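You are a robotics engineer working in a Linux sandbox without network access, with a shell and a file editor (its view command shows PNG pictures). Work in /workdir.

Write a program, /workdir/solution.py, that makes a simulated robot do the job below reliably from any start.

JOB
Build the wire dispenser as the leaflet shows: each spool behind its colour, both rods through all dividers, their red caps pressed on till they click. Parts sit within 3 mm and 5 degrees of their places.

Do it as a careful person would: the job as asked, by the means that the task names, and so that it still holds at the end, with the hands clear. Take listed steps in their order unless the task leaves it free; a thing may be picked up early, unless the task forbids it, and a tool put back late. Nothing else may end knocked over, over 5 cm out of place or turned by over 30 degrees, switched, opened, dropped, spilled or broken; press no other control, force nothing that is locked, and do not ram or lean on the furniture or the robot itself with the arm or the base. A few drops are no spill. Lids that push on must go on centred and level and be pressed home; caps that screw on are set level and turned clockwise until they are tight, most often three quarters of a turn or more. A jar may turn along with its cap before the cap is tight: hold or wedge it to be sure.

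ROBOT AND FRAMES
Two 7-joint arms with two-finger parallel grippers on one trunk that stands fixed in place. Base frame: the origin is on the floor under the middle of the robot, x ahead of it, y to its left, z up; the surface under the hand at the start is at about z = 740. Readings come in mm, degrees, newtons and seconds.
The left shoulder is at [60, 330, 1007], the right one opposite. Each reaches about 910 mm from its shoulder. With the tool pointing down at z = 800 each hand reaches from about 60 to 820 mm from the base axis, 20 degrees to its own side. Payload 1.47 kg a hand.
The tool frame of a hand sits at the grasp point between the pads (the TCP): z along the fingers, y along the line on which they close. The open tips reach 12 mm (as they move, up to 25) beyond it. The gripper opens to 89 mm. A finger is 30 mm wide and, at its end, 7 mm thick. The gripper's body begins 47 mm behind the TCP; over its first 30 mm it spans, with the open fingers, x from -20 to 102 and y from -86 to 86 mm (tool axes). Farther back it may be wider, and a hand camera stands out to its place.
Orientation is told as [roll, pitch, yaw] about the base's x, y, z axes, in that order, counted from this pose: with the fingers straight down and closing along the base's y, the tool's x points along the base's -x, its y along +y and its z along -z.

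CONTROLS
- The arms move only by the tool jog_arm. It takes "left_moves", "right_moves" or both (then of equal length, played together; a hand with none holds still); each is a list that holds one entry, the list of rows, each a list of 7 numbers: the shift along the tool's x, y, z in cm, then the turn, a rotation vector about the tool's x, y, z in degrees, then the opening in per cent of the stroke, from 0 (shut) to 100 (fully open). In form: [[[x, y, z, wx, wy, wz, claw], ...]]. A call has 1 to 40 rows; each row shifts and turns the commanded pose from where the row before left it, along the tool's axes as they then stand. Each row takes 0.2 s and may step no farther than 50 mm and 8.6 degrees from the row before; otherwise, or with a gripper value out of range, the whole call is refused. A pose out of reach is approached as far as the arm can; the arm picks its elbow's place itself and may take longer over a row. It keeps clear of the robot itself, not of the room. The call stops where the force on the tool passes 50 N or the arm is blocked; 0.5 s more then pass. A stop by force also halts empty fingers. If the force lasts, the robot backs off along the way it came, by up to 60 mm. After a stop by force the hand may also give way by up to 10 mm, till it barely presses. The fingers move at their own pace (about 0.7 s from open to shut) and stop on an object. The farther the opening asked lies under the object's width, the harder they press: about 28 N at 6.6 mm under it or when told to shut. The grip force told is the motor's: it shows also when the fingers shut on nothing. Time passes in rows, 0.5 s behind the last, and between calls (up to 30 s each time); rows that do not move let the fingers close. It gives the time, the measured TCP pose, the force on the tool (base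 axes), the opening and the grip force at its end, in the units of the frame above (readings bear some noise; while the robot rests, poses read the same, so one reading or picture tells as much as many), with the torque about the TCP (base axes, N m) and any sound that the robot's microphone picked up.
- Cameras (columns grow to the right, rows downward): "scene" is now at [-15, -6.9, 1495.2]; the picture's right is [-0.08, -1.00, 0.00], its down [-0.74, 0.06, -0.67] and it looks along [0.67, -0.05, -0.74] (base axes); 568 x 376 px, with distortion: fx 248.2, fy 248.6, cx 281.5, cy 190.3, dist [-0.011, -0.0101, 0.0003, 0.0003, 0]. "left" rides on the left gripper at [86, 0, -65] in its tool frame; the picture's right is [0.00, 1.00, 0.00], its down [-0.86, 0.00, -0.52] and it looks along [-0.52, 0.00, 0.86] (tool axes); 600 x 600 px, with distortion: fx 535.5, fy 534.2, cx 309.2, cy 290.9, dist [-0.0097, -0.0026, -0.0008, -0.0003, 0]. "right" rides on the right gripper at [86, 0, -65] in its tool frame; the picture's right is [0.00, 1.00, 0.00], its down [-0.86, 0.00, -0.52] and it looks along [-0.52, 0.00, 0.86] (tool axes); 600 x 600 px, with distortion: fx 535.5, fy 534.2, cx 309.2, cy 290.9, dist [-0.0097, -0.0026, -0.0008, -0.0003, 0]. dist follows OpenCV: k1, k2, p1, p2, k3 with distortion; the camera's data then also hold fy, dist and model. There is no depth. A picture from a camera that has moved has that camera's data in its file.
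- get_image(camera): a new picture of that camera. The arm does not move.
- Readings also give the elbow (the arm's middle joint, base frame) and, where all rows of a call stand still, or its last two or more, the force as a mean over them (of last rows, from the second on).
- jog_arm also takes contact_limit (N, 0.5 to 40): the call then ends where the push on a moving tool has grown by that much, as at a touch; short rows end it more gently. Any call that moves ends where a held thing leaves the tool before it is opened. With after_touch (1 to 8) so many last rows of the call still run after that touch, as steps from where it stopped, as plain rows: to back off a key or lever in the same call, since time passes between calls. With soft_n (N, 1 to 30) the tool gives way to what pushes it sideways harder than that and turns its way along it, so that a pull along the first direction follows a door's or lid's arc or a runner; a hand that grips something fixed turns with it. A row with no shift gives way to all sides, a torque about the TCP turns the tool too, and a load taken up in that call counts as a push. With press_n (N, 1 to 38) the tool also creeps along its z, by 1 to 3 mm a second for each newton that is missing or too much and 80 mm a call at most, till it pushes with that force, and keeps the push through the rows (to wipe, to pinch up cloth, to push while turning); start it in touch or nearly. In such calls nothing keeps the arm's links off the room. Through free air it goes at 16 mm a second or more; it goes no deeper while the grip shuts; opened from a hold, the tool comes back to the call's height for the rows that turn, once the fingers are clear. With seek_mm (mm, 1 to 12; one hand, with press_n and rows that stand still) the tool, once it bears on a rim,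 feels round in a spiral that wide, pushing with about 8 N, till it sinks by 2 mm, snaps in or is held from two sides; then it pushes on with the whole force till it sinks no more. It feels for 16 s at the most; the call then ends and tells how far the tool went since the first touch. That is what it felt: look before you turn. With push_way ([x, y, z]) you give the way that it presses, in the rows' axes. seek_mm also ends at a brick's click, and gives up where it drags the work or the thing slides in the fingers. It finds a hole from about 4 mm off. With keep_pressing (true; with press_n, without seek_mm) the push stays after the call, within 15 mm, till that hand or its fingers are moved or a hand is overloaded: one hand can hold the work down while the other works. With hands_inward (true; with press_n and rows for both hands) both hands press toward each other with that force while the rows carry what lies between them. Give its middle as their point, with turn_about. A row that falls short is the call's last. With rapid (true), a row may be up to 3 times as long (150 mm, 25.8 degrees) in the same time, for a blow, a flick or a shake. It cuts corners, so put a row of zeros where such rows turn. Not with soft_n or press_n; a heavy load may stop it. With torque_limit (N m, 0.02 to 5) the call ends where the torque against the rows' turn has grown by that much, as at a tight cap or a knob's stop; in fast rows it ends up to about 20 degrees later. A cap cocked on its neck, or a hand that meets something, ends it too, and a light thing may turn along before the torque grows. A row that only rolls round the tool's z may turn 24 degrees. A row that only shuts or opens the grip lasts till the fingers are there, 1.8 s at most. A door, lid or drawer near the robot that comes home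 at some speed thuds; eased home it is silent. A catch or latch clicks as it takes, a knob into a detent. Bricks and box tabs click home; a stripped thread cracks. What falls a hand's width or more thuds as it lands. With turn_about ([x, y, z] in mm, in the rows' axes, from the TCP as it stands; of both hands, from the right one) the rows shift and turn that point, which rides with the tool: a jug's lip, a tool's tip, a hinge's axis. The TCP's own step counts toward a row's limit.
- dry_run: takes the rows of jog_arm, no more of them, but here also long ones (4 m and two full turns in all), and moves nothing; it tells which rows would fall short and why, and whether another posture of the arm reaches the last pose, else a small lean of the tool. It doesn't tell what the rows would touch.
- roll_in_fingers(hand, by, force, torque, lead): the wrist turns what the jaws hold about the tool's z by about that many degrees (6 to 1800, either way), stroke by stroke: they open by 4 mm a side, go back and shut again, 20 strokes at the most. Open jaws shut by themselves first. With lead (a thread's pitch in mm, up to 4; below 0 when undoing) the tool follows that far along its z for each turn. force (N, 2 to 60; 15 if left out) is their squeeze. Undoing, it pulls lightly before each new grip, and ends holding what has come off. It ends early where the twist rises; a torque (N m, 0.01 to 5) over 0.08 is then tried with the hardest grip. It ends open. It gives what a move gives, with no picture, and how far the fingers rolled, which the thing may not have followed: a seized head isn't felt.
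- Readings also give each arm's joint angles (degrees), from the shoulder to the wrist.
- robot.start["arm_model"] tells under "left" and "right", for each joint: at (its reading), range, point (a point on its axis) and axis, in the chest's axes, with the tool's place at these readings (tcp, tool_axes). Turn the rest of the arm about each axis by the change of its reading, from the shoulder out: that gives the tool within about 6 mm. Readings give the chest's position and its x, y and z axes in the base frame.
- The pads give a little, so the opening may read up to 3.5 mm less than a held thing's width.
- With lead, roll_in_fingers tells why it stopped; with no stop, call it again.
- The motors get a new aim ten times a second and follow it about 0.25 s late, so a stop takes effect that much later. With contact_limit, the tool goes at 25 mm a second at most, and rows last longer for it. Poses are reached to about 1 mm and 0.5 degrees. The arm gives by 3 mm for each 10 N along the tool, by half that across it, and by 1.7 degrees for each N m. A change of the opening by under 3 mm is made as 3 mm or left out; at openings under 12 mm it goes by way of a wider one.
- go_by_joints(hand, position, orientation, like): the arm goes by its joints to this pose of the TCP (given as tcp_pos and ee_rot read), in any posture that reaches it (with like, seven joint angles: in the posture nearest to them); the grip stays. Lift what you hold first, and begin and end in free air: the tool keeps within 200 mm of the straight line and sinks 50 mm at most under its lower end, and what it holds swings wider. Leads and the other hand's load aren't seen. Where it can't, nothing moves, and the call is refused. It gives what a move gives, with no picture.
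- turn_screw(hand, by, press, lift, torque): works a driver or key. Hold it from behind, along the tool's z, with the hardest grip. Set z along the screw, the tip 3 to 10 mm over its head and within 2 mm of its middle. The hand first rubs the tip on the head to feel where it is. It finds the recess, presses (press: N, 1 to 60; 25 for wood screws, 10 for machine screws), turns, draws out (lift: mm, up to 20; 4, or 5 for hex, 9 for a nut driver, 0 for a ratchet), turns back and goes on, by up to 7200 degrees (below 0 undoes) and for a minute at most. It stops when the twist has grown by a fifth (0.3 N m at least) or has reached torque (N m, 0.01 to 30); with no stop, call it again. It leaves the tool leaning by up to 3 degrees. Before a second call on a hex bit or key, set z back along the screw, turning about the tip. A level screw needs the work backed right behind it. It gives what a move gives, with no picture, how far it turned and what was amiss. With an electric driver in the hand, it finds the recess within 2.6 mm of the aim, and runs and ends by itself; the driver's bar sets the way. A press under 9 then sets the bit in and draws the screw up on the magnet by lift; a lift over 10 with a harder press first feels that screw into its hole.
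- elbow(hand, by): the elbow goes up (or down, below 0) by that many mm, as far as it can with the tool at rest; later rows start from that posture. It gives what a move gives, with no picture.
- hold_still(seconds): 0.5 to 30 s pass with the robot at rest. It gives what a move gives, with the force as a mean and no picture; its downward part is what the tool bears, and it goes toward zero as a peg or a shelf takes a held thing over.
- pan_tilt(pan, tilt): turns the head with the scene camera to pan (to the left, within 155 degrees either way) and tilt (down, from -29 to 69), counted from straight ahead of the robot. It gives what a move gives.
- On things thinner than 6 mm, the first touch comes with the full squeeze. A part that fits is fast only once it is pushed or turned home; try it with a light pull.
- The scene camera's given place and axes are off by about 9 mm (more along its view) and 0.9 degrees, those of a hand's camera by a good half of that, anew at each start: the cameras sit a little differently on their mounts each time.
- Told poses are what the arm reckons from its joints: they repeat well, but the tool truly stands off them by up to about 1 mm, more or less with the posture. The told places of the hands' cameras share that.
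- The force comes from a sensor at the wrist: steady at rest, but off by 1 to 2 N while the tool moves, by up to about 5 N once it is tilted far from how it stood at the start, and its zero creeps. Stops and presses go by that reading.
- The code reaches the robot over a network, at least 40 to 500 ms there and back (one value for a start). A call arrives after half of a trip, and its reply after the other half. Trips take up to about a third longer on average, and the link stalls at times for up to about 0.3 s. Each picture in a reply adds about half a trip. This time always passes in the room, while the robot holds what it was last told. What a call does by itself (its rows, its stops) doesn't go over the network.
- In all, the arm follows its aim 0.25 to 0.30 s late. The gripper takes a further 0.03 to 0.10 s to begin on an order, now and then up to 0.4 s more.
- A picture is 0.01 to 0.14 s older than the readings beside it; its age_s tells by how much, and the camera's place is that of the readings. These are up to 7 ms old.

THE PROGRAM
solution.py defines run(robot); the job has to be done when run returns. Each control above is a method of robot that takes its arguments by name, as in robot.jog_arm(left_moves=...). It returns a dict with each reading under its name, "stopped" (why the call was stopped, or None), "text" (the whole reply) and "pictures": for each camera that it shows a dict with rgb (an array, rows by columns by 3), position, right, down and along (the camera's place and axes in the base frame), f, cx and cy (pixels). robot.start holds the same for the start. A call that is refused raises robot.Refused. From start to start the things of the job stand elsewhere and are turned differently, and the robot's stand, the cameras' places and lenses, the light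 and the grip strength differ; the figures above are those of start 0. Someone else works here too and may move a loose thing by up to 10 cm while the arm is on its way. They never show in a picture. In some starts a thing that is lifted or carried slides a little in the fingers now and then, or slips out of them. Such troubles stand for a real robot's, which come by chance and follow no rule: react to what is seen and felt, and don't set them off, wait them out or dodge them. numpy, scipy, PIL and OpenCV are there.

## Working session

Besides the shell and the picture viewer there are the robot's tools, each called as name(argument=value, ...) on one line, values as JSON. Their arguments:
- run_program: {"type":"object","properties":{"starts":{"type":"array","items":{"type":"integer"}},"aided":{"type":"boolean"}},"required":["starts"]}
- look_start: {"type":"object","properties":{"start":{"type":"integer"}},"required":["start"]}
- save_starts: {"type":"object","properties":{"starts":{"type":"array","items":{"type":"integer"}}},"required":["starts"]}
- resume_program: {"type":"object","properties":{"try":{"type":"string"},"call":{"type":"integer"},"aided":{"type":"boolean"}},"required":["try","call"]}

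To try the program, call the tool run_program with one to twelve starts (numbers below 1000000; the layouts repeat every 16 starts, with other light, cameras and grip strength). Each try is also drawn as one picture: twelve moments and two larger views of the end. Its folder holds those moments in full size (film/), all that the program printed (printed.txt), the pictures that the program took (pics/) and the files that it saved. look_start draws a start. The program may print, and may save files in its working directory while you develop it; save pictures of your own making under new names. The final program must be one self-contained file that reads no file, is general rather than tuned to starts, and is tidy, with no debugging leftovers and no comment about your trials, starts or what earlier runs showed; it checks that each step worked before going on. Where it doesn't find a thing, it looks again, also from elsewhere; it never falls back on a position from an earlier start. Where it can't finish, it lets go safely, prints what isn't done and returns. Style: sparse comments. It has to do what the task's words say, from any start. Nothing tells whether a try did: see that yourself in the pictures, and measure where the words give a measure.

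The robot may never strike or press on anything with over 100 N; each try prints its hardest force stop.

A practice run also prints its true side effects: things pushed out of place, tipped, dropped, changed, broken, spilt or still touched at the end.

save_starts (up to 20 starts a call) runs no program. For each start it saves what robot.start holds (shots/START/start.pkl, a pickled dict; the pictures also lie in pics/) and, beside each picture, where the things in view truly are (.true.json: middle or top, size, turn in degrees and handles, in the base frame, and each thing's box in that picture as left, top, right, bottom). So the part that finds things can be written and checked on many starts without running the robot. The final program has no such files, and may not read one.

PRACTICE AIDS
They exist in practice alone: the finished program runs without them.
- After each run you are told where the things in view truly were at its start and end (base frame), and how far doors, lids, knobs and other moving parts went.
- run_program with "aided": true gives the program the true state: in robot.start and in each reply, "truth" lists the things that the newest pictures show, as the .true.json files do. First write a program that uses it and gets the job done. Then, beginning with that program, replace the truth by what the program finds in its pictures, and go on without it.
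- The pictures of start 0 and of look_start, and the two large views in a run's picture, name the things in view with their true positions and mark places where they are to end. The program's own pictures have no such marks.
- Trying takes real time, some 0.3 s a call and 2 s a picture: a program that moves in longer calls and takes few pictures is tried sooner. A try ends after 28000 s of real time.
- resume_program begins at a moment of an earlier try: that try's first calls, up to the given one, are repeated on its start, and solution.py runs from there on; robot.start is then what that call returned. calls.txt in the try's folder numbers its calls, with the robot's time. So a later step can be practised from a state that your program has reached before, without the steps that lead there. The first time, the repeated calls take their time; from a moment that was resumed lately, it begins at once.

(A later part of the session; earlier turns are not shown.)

View /workdir/pics/m1.png

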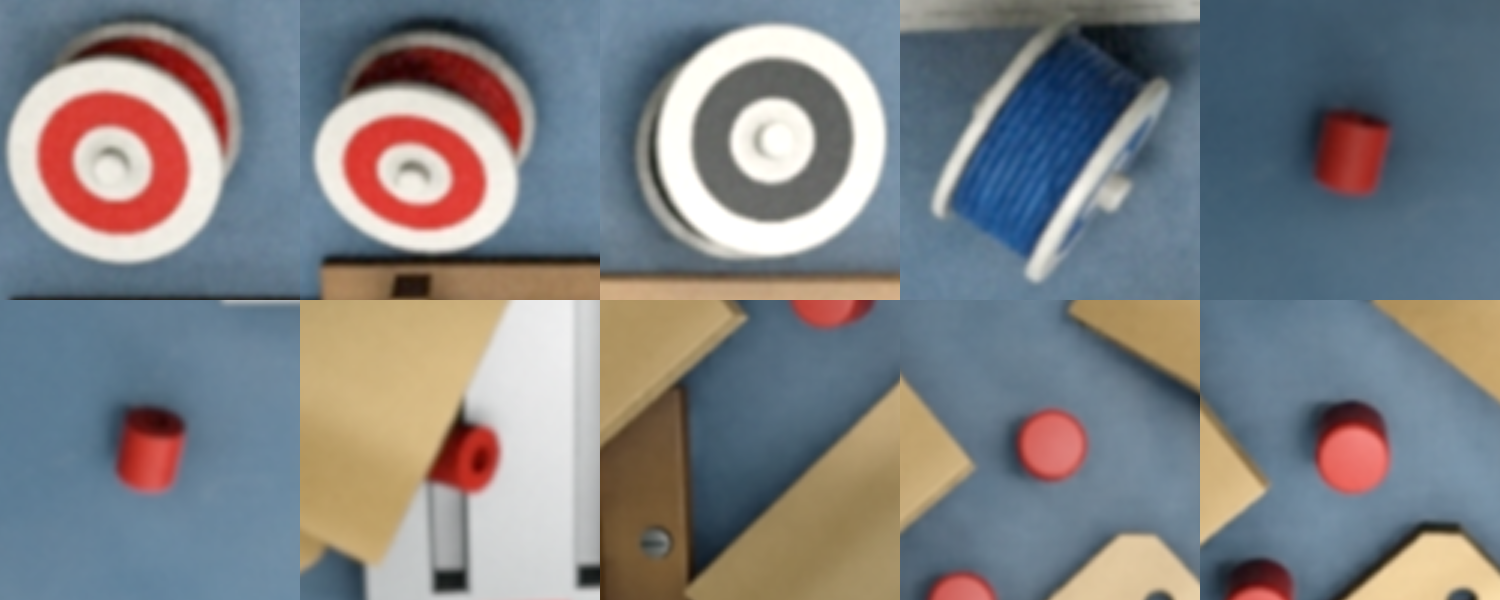

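```bash
cd /workdir && ls && cat build.sh resume.sh && wc -l src/*.py && cat src/10_geom.py src/20_shapes.py
```

```text
build.sh
dev
pics
resume.sh
runs
shots
solution.py
src
start0
#!/bin/bash
# build.sh [extra files]: development build; build.sh final: the program alone
cd /workdir
cat src/*.py | grep -v '#dbg$' > dev/sol.py
if [ "$1" = final ]; then cp dev/sol.py solution.py; else cat src/*.py "$@" dev/shim.py > solution.py; fi
python3 -m py_compile solution.py && rm -rf __pycache__
#!/bin/bash
# resume.sh run call [extra files]: development build that starts from the last saved state before that call
cd /workdir; r=$1; n=$2; shift; shift
python3 - $r $n > /tmp/state.py <<'P'
import sys,glob,pickle
r,n=sys.argv[1],int(sys.argv[2])
k=max(m for m in (int(f.split('_')[-1][:-4]) for f in glob.glob(f'runs/{r}/state_*.pkl')) if m<=n)
print('import pickle as _p\n_STATE = _p.loads(%r); _STATE["at"] = %d' % (open(f'runs/{r}/state_{k}.pkl','rb').read(), n))
P
./build.sh "$@" /tmp/state.py
  104 src/10_geom.py
  175 src/20_shapes.py
  186 src/30_view.py
  268 src/40_find.py
  229 src/50_arm.py
  175 src/60_bench.py
  358 src/70_job.py
 1495 total
"""Builds the wire dispenser: dividers, spools, rods, caps. Lengths in mm, angles in degrees."""
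import itertools

import cv2
import numpy as np
from scipy.optimize import least_squares, linear_sum_assignment
from scipy.spatial.transform import Rotation

TABLE_Z = 740.0
BASE_H = 22.0
SLOT_DEPTH = 14.0
PITCH = 35.0
SLOTS = [(2.5 - i) * PITCH for i in range(6)]
BAYS = [(2 - i) * PITCH for i in range(5)]
DIVIDER_H = 82.0
TOP = DIVIDER_H - SLOT_DEPTH
HOLE_X, HOLE_Z = 23.0, TOP - 11.0
AXLE_Z = TOP - 38.0
OUTER = SLOTS[0] + 4.0
SHAFT, HEAD = 197.0, 15.0
CAP_L, BORE = 17.0, 11.5
END_PLAY = 0.8
STROKE = 88.8
ELBOW_OUT = {'left': 350.0, 'right': 500.0}
HUES = {'red': 0.0, 'yellow': 46.0, 'green': 150.0, 'blue': 216.0}
COLOURS = [*HUES, 'black']


class Trouble(Exception):
    pass


class BaseLost(Trouble):
    pass


class Slipped(Trouble):
    def __init__(self, arm):
        super().__init__(f'a part slipped out of the {arm.name} hand')


# ---------------------------------------------------------------- poses (4 x 4)

def frame(p=(0, 0, 0), R=np.eye(3)):
    T = np.eye(4)
    T[:3, :3], T[:3, 3] = R, p
    return T


def shift(x=0.0, y=0.0, z=0.0):
    return frame((x, y, z))


def turn(x=0.0, y=0.0, z=0.0):
    return frame(R=Rotation.from_rotvec([x, y, z], degrees=True).as_matrix())


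def nudge(v):
    return shift(*v[:3]) @ turn(*v[3:6])


def offset(T):
    return np.r_[T[:3, 3], Rotation.from_matrix(T[:3, :3]).as_rotvec(degrees=True)]


def inv(T):
    return frame(-T[:3, :3].T @ T[:3, 3], T[:3, :3].T)


def apply(T, P):
    return np.asarray(P, float) @ T[:3, :3].T + T[:3, 3]


def heading(T):
    return np.degrees(np.arctan2(T[1, 0] - T[0, 1], T[0, 0] + T[1, 1]))


def level(T):
    return shift(*T[:3, 3]) @ turn(z=heading(T))


def wrap(angle, period=360.0):
    return (angle + period / 2) % period - period / 2


def unit(v):
    return v / np.maximum(np.linalg.norm(v, axis=-1, keepdims=True), 1e-9)


def apart(A, B):
    return np.linalg.norm(A[:3, 3] - B[:3, 3])


DOWN = frame(R=np.diag([-1.0, 1.0, -1.0]))


def tool(yaw, lean=0.0):
    """Fingers down at this yaw, then swung toward the camera's side by lean."""
    return turn(z=yaw) @ DOWN @ turn(y=lean)


def tip_reach(opening):
    return 25.0 - 13.0 * (opening / STROKE) ** 2.6


# ---------------------------------------------------------------- edge models of the parts

class Shape:
    """Edge points with their tangents and the normals of the two faces that meet there."""

    def __init__(self, boxes, shiny=False):
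        self.boxes, self.shiny = boxes, shiny
        self.rows = np.zeros((0, 4, 3))
        self.tubes = []

    def line(self, a, b, n1, n2, gap=4.0):
        a, b = np.array(a, float), np.array(b, float)
        length = np.linalg.norm(b - a)
        count = max(3, int(length / gap))
        end = min(2.0, 0.3 * length) / length
        self.add([(a + (b - a) * t, unit(b - a), n1, n2) for t in np.linspace(end, 1 - end, count)])

    def outline(self, corners, normal, side=1.0, gap=4.0):
        corners = np.array(corners, float)
        for a, b in zip(corners, np.roll(corners, -1, 0)):
            wall = unit(np.cross(b - a, normal)) * side if side else normal
            self.line(a, b, normal, wall, gap)

    def rim(self, centre, radius, facing, side=1.0, count=32):
        face = np.array([0.0, facing, 0.0])
        for a in np.arange(count) * 2 * np.pi / count:
            out = np.array([np.cos(a), 0.0, np.sin(a)])
            self.add([(centre + radius * out, (-out[2], 0, out[0]), face, out * side if side else face)])

    def tube(self, radius, y0, y1, gap=4.0):
        self.tubes += [(radius, y) for y in np.linspace(y0, y1, max(2, int(abs(y1 - y0) / gap)))]

    def add(self, rows):
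        self.rows = np.concatenate([self.rows, np.array(rows, float)])

    def seen_from(self, eye):
        P, T, N1, N2 = self.rows.transpose(1, 0, 2)
        sight = unit(eye - P)
        a, b = (sight * N1).sum(1), (sight * N2).sum(1)
        # A crease beside a face seen at a grazing angle blurs into that face's far edge.
        keep = (np.maximum(a, b) > 0.12) & ~((np.minimum(a, b) > 0.0) & (np.minimum(a, b) < 0.15))
        P, T = P[keep], T[keep]
        if self.tubes:
            radius, y = np.array(self.tubes).T
            spread = np.arccos(np.minimum(radius / np.hypot(eye[0], eye[2]), 1.0))
            for way in (-1, 1):
                a = np.arctan2(eye[2], eye[0]) + way * spread
                P = np.vstack([P, np.c_[radius * np.cos(a), y, radius * np.sin(a)]])
                T = np.vstack([T, np.tile([0.0, 1.0, 0.0], (len(y), 1))])
        return P, T

    def solid(self, pose, grow=1.0):
        return [(pose, np.array(lo) - grow, np.array(hi) + grow) for lo, hi in self.boxes]


class Group:
    """Several parts as one model; those that are not outlined only hide the others."""
    shiny = False

    def __init__(self, parts, outlined):
        self.parts, self.outlined = parts, outlined

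    def seen_from(self, eye):
        points, tangents = [], []
        for i, (shape, pose) in enumerate(self.parts):
            if shape in self.outlined:
                P, T = shape.seen_from(apply(inv(pose), eye))
                P = apply(pose, P)
                keep = ~hidden(eye, P, solids_of(self.parts[:i] + self.parts[i + 1:]))
                points.append(P[keep])
                tangents.append(T[keep] @ pose[:3, :3].T)
        return np.vstack(points), np.vstack(tangents)


def solids_of(parts, within=np.eye(4)):
    return [solid for shape, pose in parts for solid in shape.solid(within @ pose)]


def rectangle(x0, x1, y0, y1):
    return [(x0, y0, 0), (x1, y0, 0), (x1, y1, 0), (x0, y1, 0)]


def base_shape():
    """Origin in the middle of the top; the colour tags lie along the -x edge."""
    s, up = Shape([((-58, -108, -BASE_H), (58, 108, 0))]), (0, 0, 1)
    s.outline(rectangle(-57.85, 57.85, -107.6, 107.6), up, 0, 5.0)
    for y in SLOTS:
        s.outline(rectangle(-42.45, 42.45, y - 4.42, y + 4.42), up, 0, 8.0)
    for y in BAYS:
        s.line((-46, y - 12, 0.2), (-46, y + 12, 0.2), up, up)
        for side in (-12, 12):
            s.line((-58, y + side, 0.2), (-46, y + side, 0.2), up, up)
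    return s


def divider_shape():
    """Origin in the middle of the foot; y runs through the sheet."""
    s = Shape([((-42, -4, 0), (42, 4, DIVIDER_H))])
    half = [(41.9, 0), (41.9, 75.8), (35, 82), (9, 82), (4.5, 74), (4.5, 40)]
    ring = half + [(-x, z) for x, z in half[::-1]]
    for facing in (-1, 1):
        s.outline([(x, 3.95 * facing, z) for x, z in ring], (0, facing, 0), -facing, 3.0)
        for x in (-HOLE_X, HOLE_X):
            s.rim(np.array([x, 4.0 * facing, DIVIDER_H - 11]), 3.8, facing, 0, 12)
    ring = np.array([(x, 0, z) for x, z in ring], float)
    walls = unit(np.cross(np.roll(ring, -1, 0) - ring, (0, -1, 0)))
    for i, corner in enumerate(ring):
        s.line(corner - (0, 4, 0), corner + (0, 4, 0), walls[i - 1], walls[i], 2.0)
    return s


def spool_shape():
    """Origin in the middle; y is the axis."""
    s = Shape([((-25, -12.5, -25), (25, 12.5, 25))])
    for facing in (-1, 1):
        s.rim(np.array([0, 12.5 * facing, 0]), 25.0, facing, count=56)
        s.tube(25.0, 10.8 * facing, 11.8 * facing)
        s.tube(4.0, 15.3 * facing, 16.3 * facing)
    s.tube(22.3, -7, 7, 2.5)
    return s


def rod_shape():
    """Origin at the head's shoulder; y runs to the tip."""
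    s = Shape([((-3, 0, -3), (3, SHAFT, 3)), ((-8, -HEAD, -8), (8, 0, 8))], shiny=True)
    s.tube(3.0, 3, SHAFT - 4, 3.0)
    s.tube(8.0, -HEAD + 2, -2, 2.0)
    s.rim(np.zeros(3), 8.0, 1, count=24)
    s.rim(np.array([0, -HEAD, 0]), 7.6, -1, count=24)
    s.rim(np.array([0, SHAFT, 0]), 1.4, 1, count=8)
    return s


def head_shape():
    s = Shape([((-8, -HEAD, -8), (8, 0, 8))])
    s.tube(8.0, -HEAD + 2, -2, 1.5)
    s.rim(np.array([0, -HEAD, 0]), 7.6, -1, count=36)
    return s


def cap_shape():
    """Origin in the middle; the bore opens toward -y."""
    s = Shape([((-8, -CAP_L / 2, -8), (8, CAP_L / 2, 8))])
    s.tube(7.95, -7, 6.5, 1.5)
    s.rim(np.array([0, -CAP_L / 2, 0]), 7.9, -1, count=36)
    s.rim(np.array([0, CAP_L / 2 - 0.3, 0]), 7.5, 1, count=36)
    s.rim(np.array([0, -CAP_L / 2, 0]), 3.3, -1, 0, 16)
    return s


BASE, DIVIDER, SPOOL = base_shape(), divider_shape(), spool_shape()
ROD, ROD_HEAD, CAP = rod_shape(), head_shape(), cap_shape()


def hand_solid(pose, opening):
    o, tip = opening / 2, tip_reach(opening)
    boxes = [((-35, -90, -160), (35, 90, -40))]
    for lo, hi in (((-16, o - 0.5, tip - 20), (16, o + 8.5, tip + 1)), ((-17, o - 0.5, -45), (17, o + 24, tip - 17))):
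        boxes += [(lo, hi), ((lo[0], -hi[1], lo[2]), (hi[0], -lo[1], hi[2]))]
    return [(pose, np.array(lo, float), np.array(hi, float)) for lo, hi in boxes]


def hidden(eye, P, solids):
    out = np.zeros(len(P), bool)
    for pose, lo, hi in solids:
        back = inv(pose)
        start = apply(back, eye)
        way = apply(back, P) - start
        way[np.abs(way) < 1e-9] = 1e-9
        a, b = (lo - start) / way, (hi - start) / way
        enter, leave = np.minimum(a, b).max(1), np.maximum(a, b).min(1)
        out |= (enter < leave) & (enter < 1) & (leave > 0)
    return out
```

```bash
cd /workdir && cat src/30_view.py src/40_find.py
```

```text
# ---------------------------------------------------------------- pictures

class View:
    """A picture with its camera's pose and the solids known to stand in it, all in one frame."""

    def __init__(self, picture, mount=np.eye(4), gains=np.ones(3), solids=()):
        u, _, vt = np.linalg.svd(np.array([picture[k] for k in ('right', 'down', 'along')], float).T)
        self.told = frame(picture['position'], u @ vt)
        self.pose = self.told @ mount
        self.focal = np.array([picture['f'], picture.get('fy', picture['f'])], float)
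        self.centre = np.array([picture['cx'], picture['cy']], float)
        self.dist = np.array(picture.get('dist', np.zeros(5)), float)
        self.solids = list(solids)
        rgb = cv2.GaussianBlur(np.asarray(picture['rgb'], np.float32), (0, 0), 0.8) * np.float32(gains)
        self.rgb = rgb * np.float32(70.0 / max(rgb.mean(), 1.0))
        self.size = np.array(rgb.shape[1::-1])
        self.hsv = cv2.cvtColor(cv2.GaussianBlur(self.rgb, (0, 0), 0.9), cv2.COLOR_RGB2HSV)
        # Highlights on steel leave the tint alone, so shiny parts are outlined in it.
        self.tint = 2.5 * (self.rgb - 0.92 * self.rgb.mean(2, keepdims=True))
        self.gradients = {}

    @property
    def eye(self):
        return self.pose[:3, 3]

    def move_by(self, T):
        self.pose = T @ self.pose
        self.solids = [(T @ pose, lo, hi) for pose, lo, hi in self.solids]

    def project(self, P):
        q = (np.asarray(P, float) - self.eye) @ self.pose[:3, :3]
        depth = np.maximum(q[..., 2], 1.0)
        x, y = np.clip(q[..., 0] / depth, -1.6, 1.6), np.clip(q[..., 1] / depth, -1.6, 1.6)
        k1, k2, p1, p2, k3 = self.dist
        r2 = x * x + y * y
        g = 1 + r2 * (k1 + r2 * (k2 + r2 * k3))
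        bent = np.stack([x * g + 2 * p1 * x * y + p2 * (r2 + 2 * x * x),
                         y * g + p1 * (r2 + 2 * y * y) + 2 * p2 * x * y], -1)
        return bent * self.focal + self.centre

    def on_level(self, uv, z):
        K = np.array([[self.focal[0], 0, self.centre[0]], [0, self.focal[1], self.centre[1]], [0, 0, 1]])
        flat = cv2.undistortPoints(np.array(uv, float).reshape(-1, 1, 2), K, self.dist)[:, 0]
        ray = np.c_[flat, np.ones(len(flat))] @ self.pose[:3, :3].T
        return self.eye + ray * ((z - self.eye[2]) / np.minimum(ray[:, 2], -0.05))[:, None]

    def inside(self, uv, margin=0):
        return ((uv >= margin) & (uv <= self.size - 1 - margin)).all(-1)

    def shows(self, P, solids=(), margin=4):
        return self.inside(self.project(P), margin) & ~hidden(self.eye, P, self.solids + list(solids))

    def colour_at(self, P):
        return sample(self.rgb, self.project(P))

    def slopes(self, blur, shiny):
        if (blur, shiny) not in self.gradients:
            soft = cv2.GaussianBlur(self.tint / 80 if shiny else np.log(self.rgb + 12), (0, 0), blur)
            self.gradients[blur, shiny] = [cv2.Sobel(soft, -1, *d) * blur / 8 for d in ((1, 0), (0, 1))]
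        return self.gradients[blur, shiny]

    def plan(self, z, step):
        """The picture as a map of the level z: the points, their colours, and which of them are seen."""
        rim = self.on_level(np.array([(0, 0), (0, 1), (1, 0), (1, 1)]) * (self.size - 1), z)[:, :2]
        lo, hi = np.maximum(rim.min(0), self.eye[:2] - 450), np.minimum(rim.max(0), self.eye[:2] + 450)
        x, y = np.meshgrid(np.arange(lo[0], hi[0], step), np.arange(lo[1], hi[1], step))
        P = np.stack([x, y, np.full_like(x, z)], -1)
        return P, self.colour_at(P), self.shows(P.reshape(-1, 3), margin=1).reshape(x.shape)


def sample(image, uv):
    uv = np.asarray(uv, np.float32)
    flat = uv.reshape(-1, 2)
    padded = np.resize(flat, (len(flat) // 1000 + 1, 1000, 2))
    out = cv2.remap(image, padded, None, cv2.INTER_LINEAR, borderMode=cv2.BORDER_REPLICATE)
    return out.reshape(-1, *image.shape[2:])[:len(flat)].reshape(*uv.shape[:-1], *image.shape[2:])


def visible_edges(shape, view, pose, solids):
    P, T = shape.seen_from(apply(inv(pose), view.eye))
    keep = view.shows(apply(pose, P), solids, margin=6)
    return P[keep], T[keep]


def find_edges(shape, view, pose, P, T, reach):
    """For each model point, the best colour step within reach pixels across its edge."""
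    uv = view.project(apply(pose, P))
    along = unit(view.project(apply(pose, P + 0.3 * T)) - uv)
    across = np.c_[-along[:, 1], along[:, 0]]
    s = np.arange(-reach - 1, reach + 1.01, 0.5)
    grid = uv[:, None] + s[:, None] * across[:, None]
    image = view.tint if shape.shiny else view.rgb
    profile = np.mean([sample(image, grid + k * along[:, None]) for k in (-2, -1, 0, 1, 2)], 0)
    step = np.linalg.norm(profile[:, 2:] - profile[:, :-2], axis=2)
    floor = 0.035 * np.linalg.norm(profile[:, 2:-2], axis=2) + (3.0 if shape.shiny else 1.5)
    a, b, c, s = step[:, :-2], step[:, 1:-1], step[:, 2:], s[2:-2]
    merit = np.where((b >= a) & (b >= c) & (b > floor), np.sqrt(b) * np.exp(-0.7 * (s / reach) ** 2), 0)
    i = np.arange(len(P)), merit.argmax(1)
    at = s[i[1]] + 0.25 * (a[i] - c[i]) / np.minimum(a[i] - 2 * b[i] + c[i], -1e-6)
    return uv + at[:, None] * across, across, merit[i] > 0, at


def misfit(view, pose, P, uv, across):
    return ((view.project(apply(pose, P)) - uv) * across).sum(1)


def match(shape, view, pose, solids, reach):
    P, T = visible_edges(shape, view, pose, solids)
    if not len(P):
        return P, np.zeros((0, 2)), np.zeros((0, 2))
    uv, across, found, _ = find_edges(shape, view, pose, P, T, reach)
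    return P[found], uv[found], across[found]


def support(shape, views, pose, solids=()):
    """The share of the model's visible edge points that lie on an edge in the pictures."""
    hits = []
    for view in views:
        P, T = visible_edges(shape, view, pose, solids)
        if len(P):
            _, _, found, at = find_edges(shape, view, pose, P, T, 3)
            hits += list(found & (np.abs(at) < 1.3))
    return np.sum(hits) / max(len(hits), 20)


def solve(residuals, x, prior, scale):
    """Gauss-Newton with Cauchy weights; prior is the spread allowed to each unknown."""
    for _ in range(4):
        r = residuals(x)
        J = np.stack([(residuals(x + 1e-3 * e) - r) / 1e-3 for e in np.eye(len(x))], 1)
        w = 1 / (1 + (r / scale) ** 2) / max(scale, 1.0) ** 2 if scale else np.ones(len(r))
        x = x - np.linalg.solve(J.T @ (J * w[:, None]) + np.diag(prior ** -2.0), J.T @ (w * r) + x / prior ** 2)
    return x


def fit(shape, views, pose, prior, solids=(), reaches=(8, 5, 3, 2)):
    x, prior = np.zeros(6), np.array(prior, float)
    for reach in reaches:
        pairs = [(view, match(shape, view, pose @ nudge(x), solids, reach)) for view in views]

        def residuals(x):
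            at = pose @ nudge(x)
            return np.concatenate([misfit(view, at, *m) for view, m in pairs])

        x = solve(residuals, x, prior, max(0.6, reach / 4))
    pose = pose @ nudge(x)
    return pose, support(shape, views, pose, solids)


def outline_score(shape, view, trials, P, T, blur):
    gx, gy = view.slopes(blur, shape.shiny)
    uv, ahead = (view.project(np.einsum('nij,mj->nmi', trials[:, :3, :3], Q) + trials[:, None, :3, 3])
                 for Q in (P, P + T))
    along = unit(ahead - uv)
    gx, gy = sample(gx, uv), sample(gy, uv)
    across = np.linalg.norm(gy * along[..., :1] - gx * along[..., 1:], axis=-1)
    lengthwise = np.linalg.norm(gx * along[..., :1] + gy * along[..., 1:], axis=-1)
    return (view.inside(uv) * (across - lengthwise) / (across + lengthwise + 0.12)).mean(1)


def vote(shape, views, pose, trials, solids=(), blur=2.0):
    """How well the outline lies on edges at each of the trial poses near pose."""
    total = np.zeros(len(trials))
    for view in views:
        P, T = visible_edges(shape, view, pose, solids)
        if len(P) >= 8:
            pick = np.linspace(0, len(P) - 1, min(len(P), 110)).astype(int)
            total += outline_score(shape, view, trials, P[pick], T[pick], blur)
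    return total


def search(shape, views, pose, spans, prior, solids=(), keep=4):
    """Tries a grid of offsets (half span, step) about pose and fits the best few."""
    axes = [np.arange(-span, span + 1e-6, step) if span else [0.0] for span, step in spans]
    grid = np.array(list(itertools.product(*axes)))
    trials = np.tile(np.eye(4), (len(grid), 1, 1))
    trials[:, :3, 3], trials[:, :3, :3] = grid[:, :3], Rotation.from_rotvec(grid[:, 3:], degrees=True).as_matrix()
    trials = pose @ trials
    score, steps, fits = vote(shape, views, pose, trials, solids), np.array([s for _, s in spans]), []
    for _ in range(keep):
        best = score.argmax()
        fits.append(fit(shape, views, trials[best], prior, solids, (6, 4, 3, 2)))
        score[(np.abs(grid - grid[best]) < 1.5 * steps + 1e-6).all(1)] = -np.inf
    return max(fits, key=lambda f: f[1])


# ---------------------------------------------------------------- finding things

def traits(rgb):
    """Blueness and greyness, which hardly depend on the light."""
    log = np.log(rgb + 4)
    blue = log[..., 2] - log[..., 0]
    return blue, log.mean(-1)


def spot_base(view, top_z, loaded):
    """Candidate poses of the base, by matching its plan against the picture's."""
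    step = 2.0
    P, rgb, seen = view.plan(top_z, step)
    blue, light = traits(rgb)
    table = np.median(np.sort(blue[seen])[seen.sum() // 2:])
    plain = np.clip((table - blue) / 0.45, 0, 1)
    bright = np.clip((light - np.median(light[seen]) + 0.35) / 0.35, 0, 1)
    tinted = np.clip((np.ptp(np.log(rgb + 4), axis=-1) - 0.75) / 0.4, 0, 1)
    grey = np.where(seen, 2 * plain * bright * (1 - tinted) - 1, 0).astype(np.float32)
    half = 70
    grey = cv2.copyMakeBorder(grey, half, half, half, half, cv2.BORDER_CONSTANT)
    u, v = np.meshgrid(*[np.arange(-half, half + 1) * step] * 2)
    found = []
    for yaw in range(-180, 180, 4):
        c, s = np.cos(np.radians(yaw)), np.sin(np.radians(yaw))
        x, y = c * u + s * v, c * v - s * u
        plate = (abs(x) < 58) & (abs(y) < 108)
        middle = (abs(x) < 42) & (abs(y) < OUTER)
        tags = plate & (x < -46) & (abs(y) < 82) & (abs(wrap(y, PITCH)) < 12)
        slots = middle & (abs(wrap(y + PITCH / 2, PITCH)) < 4.4)
        around = (abs(x) < 68) & (abs(y) < 118) & ~plate
        margin = plate & ~tags & ~middle
        pattern = margin / margin.sum() - 0.6 * around / around.sum() - 0.4 * tags / tags.sum()
        if not loaded:
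            pattern += 0.5 * (middle & ~slots) / (middle & ~slots).sum() - 0.5 * slots / slots.sum()
        score = cv2.matchTemplate(grey, pattern.astype(np.float32), cv2.TM_CCORR)
        at = np.unravel_index(score.argmax(), score.shape)
        found.append((score[at] / (2 if loaded else 3), shift(*P[at]) @ turn(z=yaw)))
    found.sort(key=lambda f: -f[0])
    return [pose for score, pose in found[:3] if score > 0.35]


def base_in(view, top_z, load=()):
    model = Group([(BASE, np.eye(4)), *load], (BASE, DIVIDER))
    prior = (10, 10, 1.0 if load else 10, 0.5, 0.5, 4)
    fits = [fit(model, [view], pose, prior, (), (10, 6, 3, 2)) for pose in spot_base(view, top_z, bool(load))]
    pose, share = max(fits, key=lambda f: f[1], default=(None, 0))
    return pose if share > 0.7 else None


def calibrate(views, poses):
    """The camera's true seat on the hand and the base's pose, from the base as found in each view."""
    pairs = [match(BASE, view, pose, (), 2) for view, pose in zip(views, poses)]
    mount, base = inv(views[0].told) @ views[0].pose, level(poses[0])
    prior = np.r_[5, 5, 8, 0.7, 0.7, 0.7, 20, 20, 20, 0.1, 0.1, 5, [0.35, 0.35, 0.35, 0.08, 0.08, 0.08] * len(views)]

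    def residuals(x):
        out = []
        for view, pair, wobble in zip(views, pairs, x[12:].reshape(-1, 6)):
            view.pose = view.told @ mount @ nudge(x[:6])
            out.append(misfit(view, base @ nudge(x[6:12]) @ nudge(wobble), *pair))
        return np.concatenate(out)

    x = solve(residuals, solve(residuals, np.zeros(len(prior)), prior, None), prior, 0.8)
    if np.median(np.abs(residuals(x))) > 0.7 or np.abs(x[12:] / prior[12:]).max() > 6:
        return None
    return mount @ nudge(x[:6]), level(base @ nudge(x[6:12]))


def white_gains(view, base):
    P = apply(base, [(x, y, 0) for x in range(-36, 37, 8) for y in BAYS])
    grey = np.median(view.colour_at(P[view.shows(P)]), 0)
    return grey.mean() / grey


def colour_costs(rgb, white):
    """How unlike each of the five colours a sample is."""
    hue, saturation, value = cv2.cvtColor(np.float32([[rgb]]), cv2.COLOR_RGB2HSV)[0, 0]
    chroma = saturation * value / white
    pale = max(0.0, 1 - chroma / 0.16)
    return [abs(wrap(hue - h)) / 40 + 2 * pale for h in HUES.values()] + [chroma / 0.12 + max(0, value / white - 0.55)]


def tag_colours(view, base):
    """The colour of each bay, from left to right."""
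    white = np.median(view.colour_at(apply(base, [(-40, y, 0) for y in BAYS])))
    tags = [np.median(view.colour_at(apply(base, [(x, y + d, 0) for x in (-55, -52, -49) for d in (-7, 0, 7)])), 0)
            for y in BAYS]
    costs = np.array([colour_costs(rgb, white) for rgb in tags])
    return [COLOURS[i] for i in linear_sum_assignment(costs)[1]]


def wire_colour(view, pose):
    eye = apply(inv(pose), view.eye)
    angles = np.arctan2(eye[2], eye[0]) + np.linspace(-0.7, 0.7, 9)

    def band(radius, ys):
        return view.colour_at(apply(pose, [(radius * np.cos(a), y, radius * np.sin(a)) for a in angles for y in ys]))

    white = np.percentile(band(25, (-11.3, 11.3)).min(1), 65)
    wire = np.median(band(22.3, (-4, -2, 0, 2, 4)), 0)
    costs = colour_costs(wire, white)
    return COLOURS[int(np.argmin(costs))] if min(costs) < 1.2 and white > 1.25 * wire.min() else None


def masks(view):
    """Pixel classes, with the hands and the leaflet left out."""
    hue, saturation, value = cv2.split(view.hsv)
    table = (abs(wrap(hue - 212)) < 22) & (saturation > 0.2)
    level_v, level_s = (np.median(c[table]) if table.any() else np.median(c) for c in (value, saturation))
    u, v = np.meshgrid(*(np.arange(0, n, 4) for n in view.size))
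    ground = view.on_level(np.c_[u.ravel(), v.ravel()], TABLE_Z)
    free = cv2.resize(np.uint8(~hidden(view.eye, ground, view.solids)).reshape(u.shape), tuple(view.size))
    paper = np.uint8((saturation < 0.16) & (value > 0.85 * level_v))
    for outline in cv2.findContours(cv2.morphologyEx(paper, cv2.MORPH_CLOSE, np.ones((5, 5))),
                                    cv2.RETR_EXTERNAL, cv2.CHAIN_APPROX_SIMPLE)[0]:
        if cv2.contourArea(outline) > 4000 and not view.inside(outline[:, 0], 2).all():
            cv2.fillConvexPoly(free, cv2.convexHull(outline), 0)
    classes = {
        'red': (abs(wrap(hue)) < 14) & (saturation > 0.4) & (value > 0.35 * level_v),
        'yellow': (abs(hue - 47) < 9) & (saturation > 0.62) & (value > 0.3 * level_v),
        'green': (abs(hue - 150) < 22) & (saturation > 0.45) & (value > 0.25 * level_v),
        'blue': (abs(hue - 218) < 14) & (saturation > min(level_s + 0.14, 0.72)) & (value > 0.3 * level_v),
        'black': (value < 0.42 * level_v) & (saturation * value < 0.1 * level_v),
        'grey': (saturation < 0.55 * level_s) & (value < 0.85 * level_v) | (saturation * value < 0.09 * level_v),
        'wood': (abs(hue - 36) < 22) & (saturation > 0.17),
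    }
    return {name: mask & (free > 0) for name, mask in classes.items()}


def blobs(view, mask, z, least, most, thin=4.0):
    """Middles, at the level z, of the mask's patches whose area in mm2 lies in a range."""
    scale = (view.eye[2] - z) / view.focal[0]
    size = max(2, int(round(thin / scale)))
    mask = cv2.morphologyEx(np.uint8(mask), cv2.MORPH_CLOSE, np.ones((3, 3)))
    mask = cv2.morphologyEx(mask, cv2.MORPH_OPEN, cv2.getStructuringElement(cv2.MORPH_ELLIPSE, (size, size)))
    _, _, stats, middles = cv2.connectedComponentsWithStats(mask)
    out = []
    for area, uv in zip(stats[1:, cv2.CC_STAT_AREA], middles[1:]):
        P = view.on_level(uv, z)[0]
        if least < area * (((P - view.eye) @ view.pose[:3, 2]) / view.focal[0]) ** 2 < most:
            out.append(P)
    return out


def any_heading(shape, view, P, headings, spans, prior, keep=3):
    """Like search, for a thing of unknown heading near the point P."""
    grid = np.array(list(itertools.product(*[np.arange(-s, s + 1e-6, d) for s, d in spans])))
    best = []
    for yaw in headings:
        pose = shift(*P) @ turn(z=yaw)
        trials = np.tile(pose, (len(grid), 1, 1))
        trials[:, :3, 3] = apply(pose, grid)
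        score = vote(shape, [view], pose, trials)
        best.append((score.max(), trials[score.argmax()]))
    best.sort(key=lambda b: -b[0])
    return max((fit(shape, [view], pose, prior) for _, pose in best[:keep]), key=lambda f: f[1])


def distinct(found, gap):
    out = []
    for item in sorted(found, key=lambda f: -f[1]):
        if all(apart(item[0], other[0]) > gap for other in out):
            out.append(item)
    return out


def upright_dividers(view, table_z):
    wood, step, found = masks(view)['wood'], 1.5, []
    P, rgb, seen = view.plan(table_z + 86, step)
    warm = (sample(np.float32(wood), view.project(P)) * seen).astype(np.float32)
    soft = cv2.GaussianBlur(np.log(rgb + 12), (0, 0), 0.7)
    gx, gy = (cv2.Sobel(soft, -1, *d) / 8 for d in ((1, 0), (0, 1)))
    u, v = np.meshgrid(*[np.arange(-30, 31) * step] * 2)
    best, heads = np.zeros(warm.shape), np.zeros(warm.shape)
    for yaw in range(-90, 90, 3):
        c, s = np.cos(np.radians(yaw)), np.sin(np.radians(yaw))
        x, y = c * u + s * v, c * v - s * u
        ears = (abs(x) > 7) & (abs(x) < 40)
        across, along = (np.linalg.norm(a * gx + b * gy, axis=-1) for a, b in ((-s, c), (c, s)))
        edge = np.float32(seen * (across - along) / (across + along + 0.04))
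        sides = [ears * np.clip(1 - abs(y - side) / step, 0, 1) for side in (-4, 4)]
        ends = np.clip(1 - abs(abs(x) - 41) / 3, 0, 1) * (abs(y) < 3.5)
        crown = ears * (abs(y) < 3.0) * 1.0
        a, b, tips, filled = (cv2.filter2D(image, -1, np.float32(k / k.sum()))
                              for image, k in ((edge, sides[0]), (edge, sides[1]), (-edge, ends), (warm, crown)))
        score = (0.5 * (a + b) + np.minimum(a, b) + 0.5 * tips) * (filled > 0.85)
        heads[score > best], best = yaw, np.maximum(best, score)
    for _ in range(14):
        at = np.unravel_index(best.argmax(), best.shape)
        if best[at] < 0.45:
            break
        pose = shift(*P[at][:2], table_z + 4) @ turn(z=heads[at])
        near = apply(inv(pose), P)
        best[(abs(near[..., 0]) < 50) & (abs(near[..., 1]) < 7)] = 0
        found.append(upright_divider([view], pose, 9))
    return distinct([f for f in found if f[1] > 0.62], 20)


def lower_part(pose):
    """What its neighbours and the rack may hide of a standing divider."""
    return [(level(pose), np.array([-200, -200, -50.0]), np.array([200, 200, 56.0]))]


def upright_divider(views, pose, span):
    return search(DIVIDER, views, pose, [(span, 3), (span / 2, 1.5), (3, 3), (0, 1), (0, 1), (3, 3)],
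                  (5, 3, 3, 0.4, 0.4, 2), lower_part(pose), keep=2)


def rolling_spools(view, table_z):
    """Spools that stand on their rims, as (pose, support, colour)."""
    classes, found = masks(view), []
    for colour in COLOURS:
        for P in blobs(view, classes[colour], table_z + 46, 330, 1700, 8):
            sight = unit(P - view.eye)
            P = P + sight * (table_z + 29 - P[2]) / sight[2]
            pose, share = any_heading(SPOOL, view, P, range(-90, 90, 10), [(6, 3), (8, 2), (0, 1)], (5, 5, 3, 1, 0.01, 6))
            if share > 0.55 and wire_colour(view, pose) == colour:
                found.append((pose, share, colour))
    return distinct(found, 20)


def rolling_spool(views, pose, span):
    return search(SPOOL, views, pose, [(span, 2), (span, 1), (0, 1), (0, 1), (0, 1), (3, 3)], (4, 4, 4, 1.5, 0.01, 3), keep=2)


def lying_rods(view, table_z):
    found = []
    for P in blobs(view, masks(view)['grey'], table_z + 20, 110, 520, 10):
        yaws = np.arange(-180, 180, 1.0)
        trials = [shift(*P) @ turn(z=yaw) @ shift(x, HEAD / 2, 0) for yaw in yaws for x in (-3, -1.5, 0, 1.5, 3)]
        sides = np.array([(x, y, 0) for x in (-3, 3) for y in np.arange(8, SHAFT - 5, 6.0)])
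        score = outline_score(ROD, view, np.array(trials), sides, np.tile([0, 1.0, 0], (len(sides), 1)), 1.2)
        if score.max() > 0.2:
            pose, share = lying_rod([view], trials[score.argmax()], 6)
            if share > 0.6 and steel(view, pose):
                found.append((pose, share))
    return distinct(found, 10)


def steel(view, pose):
    """Whether a grey shaft and a black head lie at this pose."""
    shaft, head = (apply(pose, [(0, y, 0) for y in ys]) for ys in (np.arange(8, SHAFT - 5, 5.0), (-11, -7.5, -4)))
    shaft = view.colour_at(shaft[view.shows(shaft)])
    if len(shaft) < 10:
        return False
    grey = np.mean(np.ptp(shaft, axis=1) < 0.35 * shaft.max(1)) > 0.7
    return grey and (not view.shows(head).all() or np.median(view.colour_at(head)) < 0.7 * np.median(shaft))


def lying_rod(views, pose, span):
    return search(ROD, views, pose, [(span / 2, 1), (span, 2), (6 * (len(views) > 1), 2), (0, 1), (0, 1), (1, 0.5)],
                  (3, 3, 6, 1.0, 0.01, 2), keep=2)


def lying_caps(view, table_z):
    found = []
    for P in blobs(view, masks(view)['red'], table_z + 16, 130, 480, 6):
        pose, share = any_heading(CAP, view, P, range(-90, 90, 10), [(2, 1), (2, 1), (0, 1)], (3, 3, 6, 2, 0.01, 8))
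        if share > 0.6:
            found.append((pose, share))
    return distinct(found, 10)



def lying_cap(views, pose, span):
    return search(CAP, views, pose, [(span, 1.5), (span, 1.5), (3, 1.5), (0, 1), (0, 1), (0, 1)], (3, 3, 4, 3, 0.01, 4), keep=2)
```

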